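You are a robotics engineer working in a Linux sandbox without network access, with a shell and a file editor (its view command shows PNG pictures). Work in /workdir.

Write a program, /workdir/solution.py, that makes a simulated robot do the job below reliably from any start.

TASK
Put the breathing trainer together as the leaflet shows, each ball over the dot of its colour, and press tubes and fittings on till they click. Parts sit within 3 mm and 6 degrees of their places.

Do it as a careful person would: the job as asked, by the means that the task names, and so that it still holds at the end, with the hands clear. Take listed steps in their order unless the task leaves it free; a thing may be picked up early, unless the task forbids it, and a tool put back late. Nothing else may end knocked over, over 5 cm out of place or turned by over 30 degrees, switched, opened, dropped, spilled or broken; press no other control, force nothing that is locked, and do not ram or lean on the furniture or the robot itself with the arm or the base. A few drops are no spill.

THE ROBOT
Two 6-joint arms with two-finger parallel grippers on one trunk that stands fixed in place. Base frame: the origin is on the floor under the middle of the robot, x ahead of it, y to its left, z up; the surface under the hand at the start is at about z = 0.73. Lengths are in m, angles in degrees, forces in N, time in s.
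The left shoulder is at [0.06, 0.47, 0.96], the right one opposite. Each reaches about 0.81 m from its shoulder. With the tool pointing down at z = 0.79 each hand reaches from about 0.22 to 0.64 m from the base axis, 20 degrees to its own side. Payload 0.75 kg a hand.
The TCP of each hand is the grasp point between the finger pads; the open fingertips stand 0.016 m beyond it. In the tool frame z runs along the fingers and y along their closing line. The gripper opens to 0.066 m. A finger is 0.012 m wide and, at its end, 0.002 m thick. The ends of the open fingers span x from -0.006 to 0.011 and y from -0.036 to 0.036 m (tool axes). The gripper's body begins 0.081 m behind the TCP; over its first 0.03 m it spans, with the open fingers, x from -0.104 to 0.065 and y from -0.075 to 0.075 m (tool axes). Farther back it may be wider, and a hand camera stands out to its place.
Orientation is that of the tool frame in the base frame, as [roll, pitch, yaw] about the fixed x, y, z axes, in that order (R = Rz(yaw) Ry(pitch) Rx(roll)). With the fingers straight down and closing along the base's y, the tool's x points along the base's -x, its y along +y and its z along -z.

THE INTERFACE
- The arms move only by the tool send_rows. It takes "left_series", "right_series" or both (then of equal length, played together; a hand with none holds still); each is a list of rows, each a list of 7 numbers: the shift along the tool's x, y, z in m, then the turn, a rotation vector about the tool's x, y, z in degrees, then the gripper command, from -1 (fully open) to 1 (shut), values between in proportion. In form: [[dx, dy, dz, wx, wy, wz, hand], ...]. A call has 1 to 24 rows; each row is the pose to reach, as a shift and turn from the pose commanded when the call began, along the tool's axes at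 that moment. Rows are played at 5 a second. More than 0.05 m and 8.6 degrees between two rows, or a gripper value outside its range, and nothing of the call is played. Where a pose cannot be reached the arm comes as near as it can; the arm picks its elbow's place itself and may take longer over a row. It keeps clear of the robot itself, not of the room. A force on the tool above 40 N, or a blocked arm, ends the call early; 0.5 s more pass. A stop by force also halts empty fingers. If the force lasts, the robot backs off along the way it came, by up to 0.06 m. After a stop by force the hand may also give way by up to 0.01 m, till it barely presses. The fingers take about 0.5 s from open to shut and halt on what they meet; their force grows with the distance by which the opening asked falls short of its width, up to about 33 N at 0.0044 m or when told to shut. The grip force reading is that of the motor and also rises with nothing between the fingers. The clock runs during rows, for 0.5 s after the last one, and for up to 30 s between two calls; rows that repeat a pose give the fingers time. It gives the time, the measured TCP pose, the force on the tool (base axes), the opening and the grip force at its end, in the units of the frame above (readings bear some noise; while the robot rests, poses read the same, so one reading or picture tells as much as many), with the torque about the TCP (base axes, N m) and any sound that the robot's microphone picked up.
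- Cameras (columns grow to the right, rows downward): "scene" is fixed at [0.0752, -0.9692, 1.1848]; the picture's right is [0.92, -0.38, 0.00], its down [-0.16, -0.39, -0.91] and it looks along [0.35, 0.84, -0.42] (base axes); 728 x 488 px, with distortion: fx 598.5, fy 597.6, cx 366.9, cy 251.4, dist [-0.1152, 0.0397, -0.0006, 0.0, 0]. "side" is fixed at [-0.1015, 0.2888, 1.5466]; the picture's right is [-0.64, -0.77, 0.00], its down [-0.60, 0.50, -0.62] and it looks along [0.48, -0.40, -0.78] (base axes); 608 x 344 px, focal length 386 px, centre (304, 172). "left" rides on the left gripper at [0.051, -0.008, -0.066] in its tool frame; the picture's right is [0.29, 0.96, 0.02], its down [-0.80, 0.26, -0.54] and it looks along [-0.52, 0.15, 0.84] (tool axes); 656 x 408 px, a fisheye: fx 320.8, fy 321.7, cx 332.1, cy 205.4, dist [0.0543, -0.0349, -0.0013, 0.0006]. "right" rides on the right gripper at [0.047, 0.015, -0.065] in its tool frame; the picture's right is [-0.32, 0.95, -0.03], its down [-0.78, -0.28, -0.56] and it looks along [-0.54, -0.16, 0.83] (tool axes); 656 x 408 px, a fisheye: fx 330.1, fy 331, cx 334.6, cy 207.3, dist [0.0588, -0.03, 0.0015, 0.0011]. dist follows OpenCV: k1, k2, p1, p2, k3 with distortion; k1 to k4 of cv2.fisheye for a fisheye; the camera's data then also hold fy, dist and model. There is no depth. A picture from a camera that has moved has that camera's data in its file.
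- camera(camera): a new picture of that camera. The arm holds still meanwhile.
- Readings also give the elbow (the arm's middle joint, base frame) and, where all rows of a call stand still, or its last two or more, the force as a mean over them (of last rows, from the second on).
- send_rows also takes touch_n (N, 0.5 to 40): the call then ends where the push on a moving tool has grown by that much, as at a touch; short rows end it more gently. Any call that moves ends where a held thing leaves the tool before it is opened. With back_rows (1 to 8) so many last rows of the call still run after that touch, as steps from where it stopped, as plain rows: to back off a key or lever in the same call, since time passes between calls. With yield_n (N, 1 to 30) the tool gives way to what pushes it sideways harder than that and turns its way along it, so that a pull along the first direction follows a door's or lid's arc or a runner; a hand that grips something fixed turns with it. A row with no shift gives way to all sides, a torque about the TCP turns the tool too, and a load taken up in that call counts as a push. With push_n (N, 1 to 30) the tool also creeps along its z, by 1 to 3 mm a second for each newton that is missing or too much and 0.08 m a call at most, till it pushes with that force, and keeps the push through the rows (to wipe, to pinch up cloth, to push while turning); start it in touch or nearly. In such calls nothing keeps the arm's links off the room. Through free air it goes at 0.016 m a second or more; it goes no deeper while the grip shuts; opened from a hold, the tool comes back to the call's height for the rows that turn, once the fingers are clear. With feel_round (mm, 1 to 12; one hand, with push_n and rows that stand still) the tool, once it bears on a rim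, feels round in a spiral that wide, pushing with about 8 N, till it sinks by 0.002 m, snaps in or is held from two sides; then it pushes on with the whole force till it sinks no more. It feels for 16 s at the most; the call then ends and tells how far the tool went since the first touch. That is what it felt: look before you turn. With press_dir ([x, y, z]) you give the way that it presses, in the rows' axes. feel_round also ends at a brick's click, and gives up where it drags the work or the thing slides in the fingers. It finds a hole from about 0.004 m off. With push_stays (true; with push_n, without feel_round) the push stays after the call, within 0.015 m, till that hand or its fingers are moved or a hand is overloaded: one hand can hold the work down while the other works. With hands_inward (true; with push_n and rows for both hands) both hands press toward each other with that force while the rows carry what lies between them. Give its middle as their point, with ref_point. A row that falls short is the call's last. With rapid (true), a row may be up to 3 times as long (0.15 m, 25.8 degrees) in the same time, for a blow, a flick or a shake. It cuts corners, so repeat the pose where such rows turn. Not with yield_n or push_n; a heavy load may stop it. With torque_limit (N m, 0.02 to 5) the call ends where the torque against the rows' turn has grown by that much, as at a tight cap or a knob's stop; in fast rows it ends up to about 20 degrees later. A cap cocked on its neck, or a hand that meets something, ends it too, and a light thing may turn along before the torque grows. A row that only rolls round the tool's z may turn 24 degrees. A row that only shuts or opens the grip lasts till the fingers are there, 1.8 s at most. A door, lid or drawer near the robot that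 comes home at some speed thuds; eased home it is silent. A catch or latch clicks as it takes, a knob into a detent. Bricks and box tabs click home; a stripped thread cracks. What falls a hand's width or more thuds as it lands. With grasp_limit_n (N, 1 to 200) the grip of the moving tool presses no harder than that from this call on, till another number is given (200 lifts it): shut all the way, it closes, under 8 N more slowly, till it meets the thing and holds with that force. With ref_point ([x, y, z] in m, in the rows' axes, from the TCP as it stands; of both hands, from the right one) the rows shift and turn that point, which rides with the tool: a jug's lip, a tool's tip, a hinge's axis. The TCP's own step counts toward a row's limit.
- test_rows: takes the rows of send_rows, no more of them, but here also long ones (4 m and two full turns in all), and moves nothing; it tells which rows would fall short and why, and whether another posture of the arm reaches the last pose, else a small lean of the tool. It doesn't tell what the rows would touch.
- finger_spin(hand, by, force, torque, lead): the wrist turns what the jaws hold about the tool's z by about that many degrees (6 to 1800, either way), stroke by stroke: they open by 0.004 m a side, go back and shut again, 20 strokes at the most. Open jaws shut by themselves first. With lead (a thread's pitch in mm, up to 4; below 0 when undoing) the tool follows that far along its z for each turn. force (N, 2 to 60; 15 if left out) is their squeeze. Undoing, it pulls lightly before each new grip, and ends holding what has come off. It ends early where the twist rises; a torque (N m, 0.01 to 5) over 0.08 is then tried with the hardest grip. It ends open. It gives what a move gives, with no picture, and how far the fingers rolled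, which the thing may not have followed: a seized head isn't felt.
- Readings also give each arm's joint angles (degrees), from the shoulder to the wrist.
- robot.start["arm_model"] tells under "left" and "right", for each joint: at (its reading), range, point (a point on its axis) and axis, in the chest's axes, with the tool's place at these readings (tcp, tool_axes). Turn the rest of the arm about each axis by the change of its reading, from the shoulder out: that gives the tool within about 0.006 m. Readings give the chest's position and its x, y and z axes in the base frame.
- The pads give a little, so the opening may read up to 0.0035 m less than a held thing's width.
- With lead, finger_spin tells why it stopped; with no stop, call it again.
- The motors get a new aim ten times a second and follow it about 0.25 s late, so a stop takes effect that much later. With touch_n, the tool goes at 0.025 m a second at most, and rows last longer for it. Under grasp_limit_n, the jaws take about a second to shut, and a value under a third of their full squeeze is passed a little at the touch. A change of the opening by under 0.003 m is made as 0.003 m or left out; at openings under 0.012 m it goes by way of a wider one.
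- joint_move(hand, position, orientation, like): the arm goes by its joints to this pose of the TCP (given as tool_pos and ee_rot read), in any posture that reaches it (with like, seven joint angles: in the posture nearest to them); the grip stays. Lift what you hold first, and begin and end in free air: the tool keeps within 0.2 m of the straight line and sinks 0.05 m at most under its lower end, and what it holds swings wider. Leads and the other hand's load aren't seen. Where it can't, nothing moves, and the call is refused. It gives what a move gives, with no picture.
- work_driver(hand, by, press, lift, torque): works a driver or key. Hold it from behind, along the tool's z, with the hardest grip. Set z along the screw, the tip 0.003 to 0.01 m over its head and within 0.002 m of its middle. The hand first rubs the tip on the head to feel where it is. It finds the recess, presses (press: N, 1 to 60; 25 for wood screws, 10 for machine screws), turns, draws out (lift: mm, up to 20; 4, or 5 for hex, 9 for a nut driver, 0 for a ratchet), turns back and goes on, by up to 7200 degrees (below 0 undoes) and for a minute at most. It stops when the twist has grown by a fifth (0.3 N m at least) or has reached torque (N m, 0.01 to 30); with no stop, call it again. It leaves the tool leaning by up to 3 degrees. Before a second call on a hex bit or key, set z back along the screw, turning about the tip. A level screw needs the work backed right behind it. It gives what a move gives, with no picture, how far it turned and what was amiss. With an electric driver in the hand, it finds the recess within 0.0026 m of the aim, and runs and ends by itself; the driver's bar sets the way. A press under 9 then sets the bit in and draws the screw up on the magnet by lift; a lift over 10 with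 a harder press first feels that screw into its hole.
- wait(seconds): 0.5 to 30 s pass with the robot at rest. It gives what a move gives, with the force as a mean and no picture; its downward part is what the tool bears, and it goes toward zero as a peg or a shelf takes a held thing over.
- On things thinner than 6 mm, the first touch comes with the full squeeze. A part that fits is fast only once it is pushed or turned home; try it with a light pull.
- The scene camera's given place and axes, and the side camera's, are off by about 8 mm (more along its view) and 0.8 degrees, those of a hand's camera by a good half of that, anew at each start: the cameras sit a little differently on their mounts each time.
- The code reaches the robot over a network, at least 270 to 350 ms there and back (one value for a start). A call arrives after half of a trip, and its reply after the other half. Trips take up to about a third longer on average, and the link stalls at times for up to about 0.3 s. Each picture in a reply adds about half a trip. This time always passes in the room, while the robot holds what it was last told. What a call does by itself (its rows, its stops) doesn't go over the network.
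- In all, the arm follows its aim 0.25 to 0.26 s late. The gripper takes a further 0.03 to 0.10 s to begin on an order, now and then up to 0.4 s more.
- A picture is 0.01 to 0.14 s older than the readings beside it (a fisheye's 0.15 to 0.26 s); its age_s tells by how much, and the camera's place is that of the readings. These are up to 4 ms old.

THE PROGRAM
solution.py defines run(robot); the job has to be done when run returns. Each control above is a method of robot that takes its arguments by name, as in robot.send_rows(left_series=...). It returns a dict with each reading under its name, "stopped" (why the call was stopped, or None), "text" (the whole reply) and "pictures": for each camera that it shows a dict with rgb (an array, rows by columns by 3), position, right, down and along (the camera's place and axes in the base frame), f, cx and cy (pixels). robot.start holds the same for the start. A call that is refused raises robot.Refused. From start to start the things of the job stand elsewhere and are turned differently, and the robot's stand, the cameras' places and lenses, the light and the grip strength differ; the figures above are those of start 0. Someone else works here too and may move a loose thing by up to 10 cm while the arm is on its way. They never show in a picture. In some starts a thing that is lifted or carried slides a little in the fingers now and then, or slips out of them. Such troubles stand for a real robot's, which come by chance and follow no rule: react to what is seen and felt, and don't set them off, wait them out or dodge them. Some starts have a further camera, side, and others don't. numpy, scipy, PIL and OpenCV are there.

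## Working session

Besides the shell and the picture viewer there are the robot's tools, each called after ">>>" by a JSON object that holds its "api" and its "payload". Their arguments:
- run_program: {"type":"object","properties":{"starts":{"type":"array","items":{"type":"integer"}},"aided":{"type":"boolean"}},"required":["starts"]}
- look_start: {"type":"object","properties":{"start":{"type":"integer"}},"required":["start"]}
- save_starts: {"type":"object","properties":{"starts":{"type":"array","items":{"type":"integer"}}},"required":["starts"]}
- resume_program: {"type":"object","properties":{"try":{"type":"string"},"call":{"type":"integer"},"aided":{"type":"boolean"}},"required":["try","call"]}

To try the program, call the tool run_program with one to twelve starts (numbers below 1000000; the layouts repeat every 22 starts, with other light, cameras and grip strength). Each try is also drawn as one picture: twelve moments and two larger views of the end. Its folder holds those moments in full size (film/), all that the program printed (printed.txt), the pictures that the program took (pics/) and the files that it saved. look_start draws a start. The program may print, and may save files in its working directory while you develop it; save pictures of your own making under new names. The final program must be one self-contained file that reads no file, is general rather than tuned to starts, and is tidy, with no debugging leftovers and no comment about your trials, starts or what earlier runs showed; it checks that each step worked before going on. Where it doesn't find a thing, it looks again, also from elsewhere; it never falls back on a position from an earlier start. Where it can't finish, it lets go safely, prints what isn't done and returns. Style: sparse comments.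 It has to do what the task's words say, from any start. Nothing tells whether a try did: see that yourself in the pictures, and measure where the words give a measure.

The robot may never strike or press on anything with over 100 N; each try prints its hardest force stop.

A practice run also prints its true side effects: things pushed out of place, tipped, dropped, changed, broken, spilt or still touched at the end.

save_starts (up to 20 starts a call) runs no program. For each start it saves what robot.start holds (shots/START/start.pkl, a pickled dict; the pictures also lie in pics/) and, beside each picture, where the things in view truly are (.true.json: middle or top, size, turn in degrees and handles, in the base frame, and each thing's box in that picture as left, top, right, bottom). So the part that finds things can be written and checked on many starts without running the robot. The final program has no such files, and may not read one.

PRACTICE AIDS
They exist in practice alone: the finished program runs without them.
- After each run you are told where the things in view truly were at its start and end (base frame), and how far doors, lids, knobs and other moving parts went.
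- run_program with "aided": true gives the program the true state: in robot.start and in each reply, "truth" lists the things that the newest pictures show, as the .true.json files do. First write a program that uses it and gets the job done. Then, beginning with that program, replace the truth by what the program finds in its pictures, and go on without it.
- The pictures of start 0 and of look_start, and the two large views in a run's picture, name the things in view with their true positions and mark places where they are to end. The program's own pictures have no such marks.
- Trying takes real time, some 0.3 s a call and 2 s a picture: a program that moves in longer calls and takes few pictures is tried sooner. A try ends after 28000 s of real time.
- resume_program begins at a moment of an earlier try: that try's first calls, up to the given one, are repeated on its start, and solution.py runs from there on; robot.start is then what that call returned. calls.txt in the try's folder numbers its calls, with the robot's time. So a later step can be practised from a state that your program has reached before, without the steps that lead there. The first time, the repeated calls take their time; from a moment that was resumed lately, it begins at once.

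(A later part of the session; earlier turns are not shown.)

>>> {"api": "run_program", "payload": {"starts": [220,221,222,223,224,225], "aided": true}}

```text
start 220: the program ran to its end; ended at 893 s after 561 calls; force stops 0; side effects: none; picture: runs/018_start220/film.png
truly, at the start (base frame, m): breathing trainer base middle [0.386, -0.19, 0.785], turned -176.0 degrees; ball seat middle [0.427, 0.028, 0.745], turned 6.0 degrees; red ball middle [0.373, 0.015, 0.746], turned -85.0 degrees; ball seat middle [0.275, 0.154, 0.74], turned -77.0 degrees; yellow ball middle [0.261, -0.069, 0.741], turned 150.0 degrees; ball seat middle [0.362, -0.075, 0.74], turned -167.0 degrees; green ball middle [0.499, 0.118, 0.746], turned 168.0 degrees; clear tube middle [0.45, 0.146, 0.748], turned -24.0 degrees; clear tube middle [0.384, 0.095, 0.751], turned -126.0 degrees; clear tube middle [0.586, 0.101, 0.745], turned -60.0 degrees; trainer head middle [0.424, -0.453, 0.746], turned 118.0 degrees; round filter middle [0.294, -0.449, 0.753], turned 65.0 degrees; ribbed neck middle [0.243, -0.498, 0.745], turned -163.0 degrees; flat mouthpiece middle [0.369, -0.499, 0.744], turned -28.0 degrees; white tube board middle [0.414, 0.038, 0.736], turned -94.0 degrees; grey fittings board middle [0.371, -0.443, 0.736], turned -88.0 degrees
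truly, at the end (base frame, m): breathing trainer base middle [0.335, -0.168, 0.785], turned 19.0 degrees; ball seat middle [0.346, -0.143, 0.757], turned 160.0 degrees; red ball middle [0.306, -0.158, 0.776], turned -8.0 degrees; ball seat middle [0.386, -0.13, 0.757], turned 3.0 degrees; yellow ball middle [0.346, -0.143, 0.776], turned -127.0 degrees; ball seat middle [0.306, -0.158, 0.757], turned 107.0 degrees; green ball middle [0.499, 0.118, 0.746], turned 168.0 degrees; clear tube middle [0.306, -0.158, 0.793], turned 75.0 degrees; clear tube middle [0.387, -0.13, 0.793], turned 67.0 degrees; clear tube middle [0.346, -0.144, 0.793], turned 79.0 degrees; trainer head middle [0.424, -0.453, 0.746], turned 118.0 degrees; round filter middle [0.294, -0.449, 0.753], turned 65.0 degrees; ribbed neck middle [0.243, -0.498, 0.745], turned -163.0 degrees; flat mouthpiece middle [0.369, -0.499, 0.744], turned -28.0 degrees; grey fittings board middle [0.371, -0.443, 0.736], turned -88.0 degrees; felt filter middle [0.433, -0.673, 0.746], turned -84.0 degrees
Not fitted: green ball, head, filter, neck, mouthpiece (the part is no longer there).

start 221: the program ran to its end; ended at 661 s after 398 calls; force stops 0; side effects: none; picture: runs/018_start221/film.png
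truly, at the start (base frame, m): breathing trainer base middle [0.418, -0.034, 0.785], turned 19.0 degrees; ball seat middle [0.368, 0.228, 0.745], turned 24.0 degrees; red ball middle [0.304, 0.143, 0.746], turned 155.0 degrees; ball seat middle [0.415, 0.148, 0.745], turned 105.0 degrees; yellow ball middle [0.352, 0.18, 0.746], turned -33.0 degrees; ball seat middle [0.428, 0.109, 0.745], turned 69.0 degrees; green ball middle [0.256, 0.253, 0.74], turned 84.0 degrees; clear tube middle [0.51, 0.19, 0.75], turned -99.0 degrees; clear tube middle [0.413, 0.349, 0.745], turned -98.0 degrees; clear tube middle [0.565, 0.12, 0.745], turned 26.0 degrees; trainer head middle [0.47, -0.262, 0.746], turned 3.0 degrees; round filter middle [0.353, -0.242, 0.752], turned 145.0 degrees; ribbed neck middle [0.463, -0.42, 0.742], turned -12.0 degrees; flat mouthpiece middle [0.331, -0.358, 0.743], turned -43.0 degrees; white tube board middle [0.403, 0.162, 0.735], turned -86.0 degrees; grey fittings board middle [0.456, -0.3, 0.735], turned -97.0 degrees
truly, at the end (base frame, m): breathing trainer base middle [0.368, -0.034, 0.785], turned 30.0 degrees; ball seat middle [0.337, -0.03, 0.756], turned 9.0 degrees; red ball middle [0.304, 0.143, 0.746], turned 155.0 degrees; ball seat middle [0.414, 0.013, 0.756], turned -33.0 degrees; yellow ball middle [0.352, 0.18, 0.746], turned -33.0 degrees; ball seat middle [0.376, -0.009, 0.756], turned 40.0 degrees; green ball middle [0.256, 0.253, 0.74], turned 84.0 degrees; clear tube middle [0.51, 0.19, 0.75], turned -99.0 degrees; clear tube middle [0.338, -0.03, 0.794], turned -12.0 degrees; clear tube middle [0.565, 0.12, 0.745], turned 26.0 degrees; trainer head middle [0.47, -0.262, 0.746], turned 3.0 degrees; round filter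 middle [0.353, -0.242, 0.752], turned 145.0 degrees; ribbed neck middle [0.463, -0.42, 0.742], turned -12.0 degrees; flat mouthpiece middle [0.331, -0.358, 0.743], turned -43.0 degrees; muslin cloth middle [0.52, 0.403, 0.75], its own corners [[0.541, 0.412, 0.729], [0.511, 0.291, 0.729], [0.592, 0.355, 0.729], [0.514, 0.528, 0.729]], 25% lying open; filter cap middle [0.605, -0.562, 0.748], turned -100.0 degrees
Not fitted: tube for the yellow ball, tube for the green ball, red ball, yellow ball, green ball, head, filter, neck, mouthpiece (it stands in its place but does not click).

start 222: the program ran to its end; ended at 1106 s after 660 calls; force stops 0; side effects: none; picture: runs/018_start222/film.png
truly, at the start (base frame, m): breathing trainer base middle [0.463, -0.065, 0.791], turned 14.0 degrees; ball seat middle [0.305, 0.293, 0.748], turned -139.0 degrees; red ball middle [0.465, 0.187, 0.751], turned 176.0 degrees; ball seat middle [0.376, 0.194, 0.75], turned 168.0 degrees; yellow ball middle [0.271, 0.11, 0.746], turned 69.0 degrees; ball seat middle [0.378, 0.034, 0.745], turned -44.0 degrees; green ball middle [0.381, 0.296, 0.746], turned -55.0 degrees; clear tube middle [0.536, 0.252, 0.756], turned -155.0 degrees; clear tube middle [0.544, 0.174, 0.756], turned 126.0 degrees; clear tube middle [0.541, 0.015, 0.75], turned 89.0 degrees; trainer head middle [0.481, -0.345, 0.751], turned 53.0 degrees; round filter middle [0.262, -0.316, 0.752], turned 135.0 degrees; ribbed neck middle [0.397, -0.251, 0.751], turned 144.0 degrees; flat mouthpiece middle [0.293, -0.243, 0.749], turned -156.0 degrees; white tube board middle [0.422, 0.182, 0.741], turned -91.0 degrees; grey fittings board middle [0.407, -0.282, 0.74], turned -81.0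 degrees
truly, at the end (base frame, m): breathing trainer base middle [0.345, -0.086, 0.791], turned 36.0 degrees; ball seat middle [0.313, -0.084, 0.762], turned 33.0 degrees; red ball middle [0.313, -0.084, 0.782], turned 128.0 degrees; ball seat middle [0.348, -0.058, 0.762], turned 11.0 degrees; yellow ball middle [0.348, -0.058, 0.782], turned 178.0 degrees; ball seat middle [0.385, -0.032, 0.762], turned -48.0 degrees; green ball middle [0.385, -0.032, 0.782], turned -72.0 degrees; clear tube middle [0.313, -0.085, 0.8], turned 56.0 degrees; clear tube middle [0.384, -0.032, 0.8], turned 91.0 degrees; clear tube middle [0.349, -0.059, 0.8], turned -168.0 degrees; trainer head middle [0.333, -0.07, 0.852], turned 36.0 degrees; round filter middle [0.314, -0.141, 0.778], turned 102.0 degrees; ribbed neck middle [0.314, -0.141, 0.819], turned -131.0 degrees; flat mouthpiece middle [0.314, -0.14, 0.864], turned -146.0 degrees; felt filter middle [0.475, -0.61, 0.75], turned -72.0 degrees; jet cone middle [0.532, -0.592, 0.758], turned -72.0 degrees
The trainer is put together.

start 223: the program ran to its end; ended at 596 s after 392 calls; force stops 0; side effects: none; picture: runs/018_start223/film.png
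truly, at the start (base frame, m): breathing trainer base middle [0.418, -0.069, 0.785], turned 171.0 degrees; ball seat middle [0.42, 0.168, 0.746], turned -87.0 degrees; red ball middle [0.409, 0.236, 0.741], turned -117.0 degrees; ball seat middle [0.484, 0.188, 0.746], turned -76.0 degrees; yellow ball middle [0.36, 0.063, 0.747], turned 55.0 degrees; ball seat middle [0.463, 0.023, 0.74], turned -38.0 degrees; green ball middle [0.33, 0.136, 0.741], turned -149.0 degrees; clear tube middle [0.449, 0.132, 0.751], turned 24.0 degrees; clear tube middle [0.553, 0.138, 0.782], turned -30.0 degrees; clear tube middle [0.644, 0.211, 0.746], turned -19.0 degrees; trainer head middle [0.531, -0.302, 0.747], turned 106.0 degrees; round filter middle [0.392, -0.38, 0.753], turned 166.0 degrees; ribbed neck middle [0.432, -0.462, 0.743], turned -161.0 degrees; flat mouthpiece middle [0.375, -0.247, 0.738], turned 113.0 degrees; white tube board middle [0.469, 0.132, 0.736], turned -86.0 degrees; grey fittings board middle [0.501, -0.358, 0.736], turned -96.0 degrees
truly, at the end (base frame, m): breathing trainer base middle [0.407, -0.078, 0.785], turned 60.0 degrees; ball seat middle [0.4, -0.053, 0.757], turned -42.0 degrees; red ball middle [0.409, 0.236, 0.741], turned -117.0 degrees; ball seat middle [0.379, -0.09, 0.757], turned -10.0 degrees; yellow ball middle [0.36, 0.063, 0.747], turned 55.0 degrees; ball seat middle [0.421, -0.016, 0.757], turned -68.0 degrees; green ball middle [0.33, 0.136, 0.741], turned -149.0 degrees; clear tube middle [0.449, 0.135, 0.751], turned 101.0 degrees; clear tube middle [0.553, 0.138, 0.782], turned -30.0 degrees; clear tube middle [0.644, 0.211, 0.746], turned -19.0 degrees; trainer head middle [0.531, -0.302, 0.747], turned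 106.0 degrees; round filter middle [0.392, -0.38, 0.753], turned 166.0 degrees; ribbed neck middle [0.432, -0.462, 0.743], turned -161.0 degrees; flat mouthpiece middle [0.375, -0.247, 0.738], turned 113.0 degrees; felt filter middle [0.583, -0.582, 0.746], turned -73.0 degrees; grey fittings board middle [0.501, -0.358, 0.736], turned -96.0 degrees
Not fitted: tube for the red ball, tube for the yellow ball, tube for the green ball, red ball, yellow ball, green ball, head, filter, neck, mouthpiece (it stands in its place but does not click).

start 224: the program ran to its end; ended at 762 s after 455 calls; force stops 0; side effects: none; picture: runs/018_start224/film.png
truly, at the start (base frame, m): breathing trainer base middle [0.431, -0.066, 0.793], turned 54.0 degrees; ball seat middle [0.483, 0.19, 0.752], turned -20.0 degrees; red ball middle [0.337, 0.112, 0.753], turned -126.0 degrees; ball seat middle [0.373, 0.309, 0.746], turned -69.0 degrees; yellow ball middle [0.411, 0.236, 0.753], turned 169.0 degrees; ball seat middle [0.432, 0.107, 0.752], turned -37.0 degrees; green ball middle [0.344, 0.202, 0.753], turned -4.0 degrees; clear tube middle [0.557, 0.279, 0.758], turned 172.0 degrees; clear tube middle [0.599, 0.185, 0.755], turned -40.0 degrees; clear tube middle [0.62, 0.109, 0.752], turned 12.0 degrees; trainer head middle [0.454, -0.412, 0.752], turned 28.0 degrees; round filter middle [0.446, -0.243, 0.76], turned -7.0 degrees; ribbed neck middle [0.356, -0.275, 0.752], turned 56.0 degrees; flat mouthpiece middle [0.312, -0.312, 0.748], turned -120.0 degrees; white tube board middle [0.438, 0.189, 0.742], turned -85.0 degrees; grey fittings board middle [0.467, -0.305, 0.742], turned -107.0 degrees
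truly, at the end (base frame, m): breathing trainer base middle [0.391, -0.019, 0.793], turned 30.0 degrees; ball seat middle [0.437, 0.031, 0.764], turned 26.0 degrees; red ball middle [0.337, 0.112, 0.753], turned -126.0 degrees; ball seat middle [0.397, 0.008, 0.764], turned -33.0 degrees; yellow ball middle [0.411, 0.236, 0.753], turned 169.0 degrees; ball seat middle [0.358, -0.015, 0.764], turned -113.0 degrees; green ball middle [0.344, 0.202, 0.753], turned -4.0 degrees; clear tube middle [0.359, -0.015, 0.802], turned 48.0 degrees; clear tube middle [0.651, -0.249, 0.072], turned -89.0 degrees; clear tube middle [0.621, 0.102, 0.752], turned 10.0 degrees; trainer head middle [0.454, -0.412, 0.752], turned 28.0 degrees; round filter middle [0.446, -0.243, 0.76], turned -7.0 degrees; ribbed neck middle [0.356, -0.275, 0.752], turned 56.0 degrees; flat mouthpiece middle [0.312, -0.312, 0.748], turned -120.0 degrees; felt filter middle [0.591, -0.539, 0.752], turned -62.0 degrees; muslin cloth middle [0.574, 0.428, 0.758], its own corners [[0.595, 0.436, 0.736], [0.561, 0.317, 0.736], [0.645, 0.378, 0.736], [0.574, 0.553, 0.736]], 25% lying open
Not fitted: tube for the yellow ball, tube for the green ball, red ball, yellow ball, green ball, head, filter, neck, mouthpiece (it stands in its place but does not click).

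start 225: the program ran to its end; ended at 1028 s after 617 calls; force stops 0; side effects: none; picture: runs/018_start225/film.png
truly, at the start (base frame, m): breathing trainer base middle [0.422, -0.078, 0.796], turned 24.0 degrees; ball seat middle [0.387, 0.256, 0.753], turned -143.0 degrees; red ball middle [0.364, 0.112, 0.756], turned -117.0 degrees; ball seat middle [0.439, 0.191, 0.755], turned 29.0 degrees; yellow ball middle [0.356, 0.15, 0.758], turned 156.0 degrees; ball seat middle [0.401, 0.034, 0.752], turned 71.0 degrees; green ball middle [0.3, 0.255, 0.75], turned -61.0 degrees; clear tube middle [0.549, 0.287, 0.756], turned -120.0 degrees; clear tube middle [0.436, 0.13, 0.761], turned 63.0 degrees; clear tube middle [0.603, 0.14, 0.759], turned -69.0 degrees; trainer head middle [0.278, -0.35, 0.756], turned 94.0 degrees; round filter middle [0.37, -0.384, 0.763], turned -44.0 degrees; ribbed neck middle [0.405, -0.324, 0.756], turned -16.0 degrees; flat mouthpiece middle [0.439, -0.331, 0.753], turned -12.0 degrees; white tube board middle [0.443, 0.14, 0.746], turned -97.0 degrees; grey fittings board middle [0.376, -0.309, 0.745], turned -80.0 degrees
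truly, at the end (base frame, m): breathing trainer base middle [0.338, -0.084, 0.796], turned 52.0 degrees; ball seat middle [0.334, -0.056, 0.767], turned 62.0 degrees; red ball middle [0.307, -0.091, 0.787], turned 3.0 degrees; ball seat middle [0.361, -0.021, 0.767], turned 65.0 degrees; yellow ball middle [0.334, -0.056, 0.787], turned 143.0 degrees; ball seat middle [0.307, -0.091, 0.767], turned 82.0 degrees; green ball middle [0.361, -0.021, 0.787], turned -6.0 degrees; clear tube middle [0.334, -0.056, 0.805], turned -49.0 degrees; clear tube middle [0.362, -0.021, 0.805], turned 83.0 degrees; clear tube middle [0.307, -0.092, 0.805], turned 40.0 degrees; trainer head middle [0.322, -0.072, 0.858], turned 52.0 degrees; round filter middle [0.323, -0.146, 0.783], turned -7.0 degrees; ribbed neck middle [0.323, -0.146, 0.824], turned 20.0 degrees; flat mouthpiece middle [0.323, -0.146, 0.87], turned -132.0 degrees; filter cap middle [0.496, -0.605, 0.758], turned -105.0 degrees; felt filter middle [0.513, -0.543, 0.755], turned -105.0 degrees
The trainer is put together.
```

```bash
cd /workdir && cat mk.sh && wc -l src/*.py && ls dev runs | head -100
```

```text
#!/bin/bash
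cd /workdir; (cd src; cat $(cat order.txt)) > solution.py; for f in "$@"; do cat dev/$f.py >> solution.py; done; python -c "import ast;ast.parse(open('/workdir/solution.py').read())"
   83 src/a_geom.py
   57 src/b_kin.py
  209 src/c_arm.py
   44 src/c_parts.py
  153 src/c_shape.py
   89 src/d_view.py
  148 src/e_fit.py
  110 src/f_calib.py
  151 src/g_find.py
  137 src/h_plan.py
   75 src/i_bench.py
  202 src/j_scout.py
  195 src/k_carry.py
  191 src/l_job.py
 1844 total
dev:
b1.py
b2.py
base_m.pkl
core.py
dry.py
e1.pkl
e1.py
e2.py
e3.py
f1.py
fake.py
fing.pkl
g1.py
h.py
k1.py
k2.py
k3.py
k4.py
kin0.py
lay.py
log.py
m1.py
m2.py
m3.py
mf.py
p1.py
rep.py
rs.py
sh.py
snd.py
state.py
t1.py
t10.py
t11.py
t12.py
t13.py
t14.py
t2.py
t3.py
t4.py
t5.py
t6.py
t7.py
t8.py
t9.py
tr.py
v0.py
x0.py
x1.py
x2.py
x3.py
x4.py
x5.py
x6.py
x7.py
xs.py

runs:
003_start0
004_start0
005_start0
006_start0
007_start3
007_start8
008_start8
009_start110
009_start111
009_start112
009_start113
009_start114
009_start115
009_start116
009_start117
009_start118
009_start119
009_start120
010_start118
010_start124
010_start129
011_start118
012_start115
012_start118
012_start129
013_start115
014_start115
015_start115
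016_start115
017_start115
018_start220
018_start221
018_start222
018_start223
018_start224
018_start225
```

```bash
cd /workdir && cat src/a_geom.py src/b_kin.py src/c_arm.py
```

```text
"""Assembles the three-ball breathing trainer with two arms and their hand cameras."""
import contextlib
import copy
import itertools
from collections import namedtuple

import cv2
import numpy as np
from numpy.linalg import inv, norm
from scipy.linalg import block_diag
from scipy.optimize import least_squares
from scipy.spatial import ConvexHull
from scipy.spatial.transform import Rotation

MM = 0.001
DEG = np.pi / 180
EX, EY, EZ = np.eye(3)


class Trouble(Exception):
    """A step failed in a way that a fresh attempt may cure."""


# ---------------------------------------------------------------- geometry

def unit(v):
    return v / (norm(v, axis=-1, keepdims=True) + 1e-12)


def wrap(a):
    return (a + np.pi) % (2 * np.pi) - np.pi


def frame(R, p=0.0):
    T = np.zeros(np.shape(R)[:-2] + (4, 4))
    T[..., :3, :3], T[..., :3, 3], T[..., 3, 3] = R, p, 1
    return T


def shift(*p):
    p = np.array(p[0] if len(p) == 1 else p, float)
    return frame(np.broadcast_to(np.eye(3), p.shape[:-1] + (3, 3)), p)


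def turn(axis, angle):
    i, j = (axis + 1) % 3, (axis + 2) % 3
    T = shift(np.zeros(np.shape(angle) + (3,)))
    T[..., i, i] = T[..., j, j] = np.cos(angle)
    T[..., j, i], T[..., i, j] = np.sin(angle), -np.sin(angle)
    return T


def from_twist(x):
    return frame(cv2.Rodrigues(np.array(x[3:6], float))[0], x[:3])


def to_twist(T):
    return np.concatenate([T[..., :3, 3], Rotation.from_matrix(T[..., :3, :3]).as_rotvec()], -1)


def apply(T, P):
    return P @ np.swapaxes(T[..., :3, :3], -1, -2) + (T[..., None, :3, 3] if T.ndim > 2 else T[:3, 3])


def along(p, z, x=None):
    """Frame at p whose z axis is z and whose x axis is as near to x as can be."""
    z = unit(np.array(z, float))
    x = np.eye(3)[np.abs(z).argmin()] if x is None else x
    y = unit(np.cross(z, x))
    return frame(np.stack([np.cross(y, z), y, z], -1), p)


def raised(T, height):
    return shift(0, 0, height) @ T


def yaw_of(T):
    return np.arctan2(T[..., 1, 0], T[..., 0, 0])


def angle_between(a, b):
    return np.arccos(np.clip((unit(a) * unit(b)).sum(-1), -1, 1))


# ---------------------------------------------------------------- kinematics

UPPER, FORE, HAND = np.array([0.0596, 0, 0.30]), 0.30, 0.20
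JOINT_LOW = np.array([-175, -104, 2, -175, -105, -175]) * DEG
JOINT_HIGH = np.array([175, 70, 178, 175, 126, 175]) * DEG


def chain(q):
    """Elbow, wrist and tool frames about the shoulder."""
    q = np.moveaxis(q, -1, 0)
    elbow = turn(2, q[0]) @ turn(1, q[1]) @ shift(UPPER) @ turn(1, q[2])
    wrist = elbow @ shift(0, 0, FORE) @ turn(2, q[3])
    return elbow, wrist, wrist @ turn(1, q[4]) @ turn(2, q[5]) @ shift(0, 0, HAND)


def postures(T):
    """Both wrist postures for tool frames about the shoulder; NaN where out of reach."""
    w = T[..., :3, 3] - HAND * T[..., :3, 2]
    r, a, lean = np.hypot(w[..., 0], w[..., 1]), norm(UPPER), np.arctan2(UPPER[0], UPPER[2])
    c = (r ** 2 + w[..., 2] ** 2 - a * a - FORE ** 2) / (2 * a * FORE)
    bend = np.arccos(np.where(np.abs(c) < 1, c, np.nan))
    q0 = np.arctan2(w[..., 1], w[..., 0])
    q1 = np.arctan2(r, w[..., 2]) - np.arctan2(FORE * np.sin(bend), a + FORE * np.cos(bend)) - lean
    q2 = bend + lean
    R = turn(1, -q1 - q2) @ turn(2, -q0) @ T
    q3, q5 = np.arctan2(R[..., 1, 2], R[..., 0, 2]), np.arctan2(R[..., 2, 1], -R[..., 2, 0])
    q4 = np.arccos(np.clip(R[..., 2, 2], -1, 1))
    return np.stack([np.stack([q0, q1, q2, q3, q4, q5], -1),
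                     np.stack([q0, q1, q2, wrap(q3 + np.pi), -q4, wrap(q5 + np.pi)], -1)], -2)


def nearest_posture(T, like):
    Q = postures(T)
    Q = like + wrap(Q - like)
    return Q[np.argmin(np.abs(Q - like).sum(-1))]


def jacobian(q, point=0 * EZ):
    """Shift of a point given in the tool's frame, and the tool's turn, for a turn of each joint."""
    elbow, wrist, tool = chain(q)
    axes = np.array([EZ, elbow[:3, 1], elbow[:3, 1], wrist[:3, 2], wrist[:3, 1], tool[:3, 2]])
    origins = np.array([0 * EZ, 0 * EZ, elbow[:3, 3], *[wrist[:3, 3]] * 3])
    return np.c_[np.cross(axes, apply(tool, point) - origins), axes].T


def gravity_load(q):
    """Rough gravity torque on each joint, N m."""
    elbow, wrist, tool = chain(q)
    e, w, side = elbow[..., :3, 3], wrist[..., :3, 3], elbow[..., :3, 1]
    hand = 8.8 * 0.08 * tool[..., :3, 2]
    fore = hand + (8.8 + 7.4 * 0.6) * (w - e)
    upper = fore + (8.8 + 7.4 + 7.8 * 0.7) * e
    pairs = (upper, side), (fore, side), (hand, wrist[..., :3, 2]), (hand, wrist[..., :3, 1])
    loads = [(np.cross(m, -EZ) * axis).sum(-1) for m, axis in pairs]
    return np.stack([0 * loads[0], *loads, 0 * loads[0]], -1)


# ---------------------------------------------------------------- one arm

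# For each joint, in degrees: sag per N m, play, play per N m, bias, and the error of the reckoned command.
FRICTION = np.array([[0, 0.14, 0.11, 0.8, 0.8, 0], [0.12, 0.3, 0.1, 0.15, 0.2, 0.15], [0, 0.06, 0.06, 0.3, 0.4, 0],
                     [0] * 6, [0] * 6]).T * DEG
FRICTION_SPREAD = np.array([[0, 0.015, 0.03, 0.3, 0.3, 0], [0.05, 0.1, 0.08, 0.08, 0.08, 0.08], [0, 0.015, 0.02, 0.2, 0.2, 0],
                            [0.08] * 6, [0] * 6]).T * DEG
JITTER = np.array([0.55 * MM] * 3 + [0.15 * DEG] * 3)
FINGERTIP = np.array([3.7, 0, 17.3]) * MM
WIDEST = 0.066


class Arm:
    """Poses are those of the point between the fingertips, corrected by the calibration."""

    def __init__(self, robot, side):
        self.robot, self.side = robot, side
        start, model = robot.start, robot.start["arm_model"][side]
        up = np.sign(model["axis"][0][2])
        self.mirror = np.array([up, 1, 1, up, 1, up])
        self.shoulder = shift(np.add(model["point"][1], start["chest position"]))
        self.rest = np.array([0.2 * np.sign(self.shoulder[1, 3]), -0.2, 1.7, 0, 1.5, 0])
        self.calibrate(np.zeros(24))
        self.heading, self.friction, self.doubt = np.ones(6), FRICTION.copy(), np.eye(5) * FRICTION_SPREAD[:, None] ** 2
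        self.jaw, self.held, self.clicks = -1.0, None, 0
        self.note(start)
        self.command = self.q.copy()
        self.eye = inv(self.shoulder @ chain(self.q)[2] @ shift(FINGERTIP)) @ camera_frame(start["pictures"][side])

    def calibrate(self, x):
        self.offset, self.flex = x[:6], x[6:12]
        self.root, self.tip = self.shoulder @ from_twist(x[12:18]), shift(FINGERTIP) @ from_twist(x[18:24])

    def pose(self, q=None):
        q = self.q if q is None else q
        return self.root @ chain(q + self.offset + self.flex * gravity_load(q))[2] @ self.tip

    def postures(self, T):
        q = postures(inv(self.root) @ T @ inv(self.tip)) - self.offset
        return q - self.flex * gravity_load(q)

    def solve(self, T, like=None):
        like = self.q if like is None else like
        Q = like + wrap(self.postures(T) - like)
        return Q[np.argmin(np.abs(Q - like).sum(-1))]

    def note(self, reply):
        get = lambda key: np.array(reply[self.side + "_" + key], float)
        read = frame(Rotation.from_euler("xyz", get("ee_rot"), degrees=True).as_matrix(), get("tool_pos"))
        joints = np.delete(get("joint angles"), 2) * DEG * self.mirror
        q = nearest_posture(inv(self.shoulder) @ read, joints)
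        self.q = q if np.abs(q - joints).max() < 2 * DEG else joints
        self.gap, self.force = float(get("finger_gap")), get("ft_force")
        self.stopped = reply["stopped"]
        self.clicks += any(word in str(reply.get("heard")) for word in ("snap", "click"))

    def check_grip(self):
        if self.held and self.gap < 7 * MM:
            self.held = None
            raise Trouble("the part slipped out of the fingers")

    @staticmethod
    def terms(q, heading):
        load = gravity_load(q)
        return np.c_[load, -heading, -heading * np.abs(load), np.ones((6, 2))]

    def lag(self, q, heading):
        """How far the joints come to rest from their command."""
        return (self.terms(q, heading) * self.friction).sum(1)

    def learn(self, moved):
        """Kalman update of the friction of the joints that moved."""
        terms = self.terms(self.q, self.heading)
        gain = np.einsum("jab,jb->ja", self.doubt, terms) * moved[:, None]
        variance = (gain * terms).sum(1) + np.square(inv(jacobian(self.q)) * JITTER).sum(1) + (0.08 * DEG) ** 2
        limit = 3 * np.sqrt(variance)
        miss = np.clip(self.q - self.command - self.lag(self.q, self.heading), -limit, limit)
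        self.friction += gain * (miss / variance)[:, None]
        self.doubt -= gain[:, None] * gain[:, :, None] / variance[:, None, None]

    def reckon(self, command, doubt):
        self.friction[:, 4] = self.doubt[:, 4] = self.doubt[:, :, 4] = 0
        self.doubt[:, 4, 4] = doubt ** 2
        self.command = self.q - self.lag(self.q, self.heading) if command is None else command

    def swing(self, q):
        moved = np.abs(q - self.q) > 0.5 * DEG
        heading = np.where(moved, np.sign(q - self.q), self.heading)
        command = q - self.lag(q, heading) + self.friction[:, 4]
        T = self.shoulder @ chain(command)[2]
        self.note(self.robot.joint_move(
            hand=self.side, position=T[:3, 3].tolist(), like=np.insert(command * self.mirror / DEG, 2, 0).tolist(),
            orientation=Rotation.from_matrix(T[:3, :3]).as_euler("xyz", degrees=True).tolist()))
        self.heading = heading
        self.reckon(command, 0.08 * DEG)
        if not self.stopped:
            self.learn(moved)
        self.check_grip()

    def play(self, commands, **options):
        """Sends joint commands as rows; true if they all ran."""
        for first in range(0, len(commands), 24):
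            part = np.array(commands[first:first + 24])
            rows = to_twist(inv(chain(self.command)[2]) @ chain(part)[2])
            rows = np.column_stack([rows[:, :3], rows[:, 3:] / DEG, np.full(len(rows), self.jaw)])
            self.note(self.robot.send_rows(**{self.side + "_series": rows.tolist()}, **options))
            self.command = part[-1]
            if self.stopped:
                self.reckon(None, 0.4 * DEG)
                break
        self.check_grip()
        return not self.stopped

    def glide(self, T, speed=0.08, free=True, **options):
        """Straight move with the joints' play taken up beforehand; true unless it was stopped."""
        A = self.pose()
        d = to_twist(inv(A) @ T)
        n = int(np.ceil(max(norm(d[:3]) / (0.2 * speed), norm(d[3:]) / (5 * DEG), 1)))
        u = np.arange(1, n + 1) / n
        path = [self.q]
        for k in u + 0.7 * u * (1 - u):
            path.append(self.solve(A @ from_twist(d * k), path[-1]))
        path = np.array(path)
        if not np.isfinite(path).all():
            raise Trouble("out of reach")
        moved = np.abs(path - self.q).max(0) > 0.03 * DEG
        commands = []
        for a, b in zip(path, path[1:]):
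            heading = np.where(moved & (np.abs(b - a) > 0.02 * DEG / n), np.sign(b - a), self.heading)
            if not commands and (heading != self.heading).any():
                commands.append(np.where(heading != self.heading, a - self.lag(a, 0.7 * heading), self.command))
            commands.append(np.where(moved, b - self.lag(b, heading), self.command))
            self.heading = heading
        done = self.play(commands + commands[-1:], **options)
        if done and free:
            self.learn(np.abs(self.q - path[0]) > 0.15 * DEG)
        return done

    def lower(self, T, tolerance):
        """Comes down to a pose, never back up, until it is near enough sideways."""
        for spare in (1.5, 0.5, -0.5):
            if not self.glide(shift(0, 0, spare * MM) @ T):
                raise Trouble("a move was stopped")
            if norm((self.pose() - T)[:2, 3]) < tolerance:
                break

    def rise(self, height):
        """Straight up, as far as the arm can."""
        for h in np.linspace(height, 0, 4, endpoint=False):
            if np.isfinite(self.solve(raised(self.pose(), h + 5 * MM))).all():
                return self.glide(raised(self.pose(), h), speed=0.05)

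    def open(self, gap):
        jaw = float(np.clip(1 - 2 * gap / WIDEST, -1, 1))
        if jaw != self.jaw:
            self.jaw = jaw
            self.play([self.command] * 3)

    def release(self, slack):
        self.held = None
        self.open(self.gap + slack)

    def bearing(self, q, point, force):
        """The command that keeps a posture while the hand bears down on a point, given in its frame."""
        lever = jacobian(q, apply(self.tip, point))[2]
        self.heading = np.eye(6)[1]
        return q - self.lag(q, self.heading) - self.friction[:, 0] * force * lever

    def sway(self, T, point, radius, force):
        """Moves a point round in small circles, mostly from the wrist, while it bears down lightly."""
        q = self.solve(T)
        play = self.lag(q, np.zeros(6)) - self.lag(q, np.ones(6))
        ease = np.array([1, 0.02, 0.3, 2, 2, 2])
        J = jacobian(q, apply(self.tip, point)) * np.outer([1, 1, 0.5, 0.04, 0.04, 0.04], ease)
        turns = ease[:, None] * np.linalg.solve(J.T @ J + 0.003 * np.eye(6), J.T)[:, :2]
        turns *= (radius + np.clip(play / (norm(turns, axis=1) + 1e-9), 0, radius))[:, None]
        t = np.arange(1, 24) * np.pi / 4
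        circles = np.interp(t, [0, 2 * np.pi, 4 * np.pi, t[-2]], [0.3, 1, 1, 0]) * [np.cos(t), np.sin(t)]
        self.play(self.bearing(q, point, force) + (turns @ circles).T)

    def sink(self, T, point, radii=(2 * MM, 3.5 * MM)):
        """Lets a held part down to a pose in short steps, swaying it where it catches; true if it got there."""
        radii = list(radii)
        for _ in range(12):
            aim = max((self.pose() - T)[2, 3] - 6.5 * MM, -1.5 * MM)
            self.glide(raised(T, aim), speed=0.015, free=False)
            height = (self.pose() - T)[2, 3]
            if height < 3.5 * MM and aim < 0:
                return True
            if height > aim + 3.5 * MM:
                if not radii:
                    break
                self.sway(raised(T, height), point, radii.pop(0), 1.2)
        return False

    def press(self, point):
        """Bears down harder and harder until it clicks, then eases off; true if it clicked."""
        def ramp(command):
            return self.play([self.command + (command - self.command) * u for u in (0.33, 0.66, 1, 1, 1)])

        q, start, clicks = self.q, self.pose(), self.clicks
        for force in (9, 16, 22, 27, 31, 35):
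            ran = ramp(self.bearing(q, point, force))
            mark_('force', F=force, force=self.force, off=(self.pose() - start)[:3, 3], clicks=self.clicks - clicks)
            if not ran or self.clicks > clicks or norm(self.force) > 32 or norm((self.pose() - start)[:3, 3]) > 6 * MM:
                break
        ramp(self.bearing(self.q, point, 0))
        return self.clicks > clicks
```

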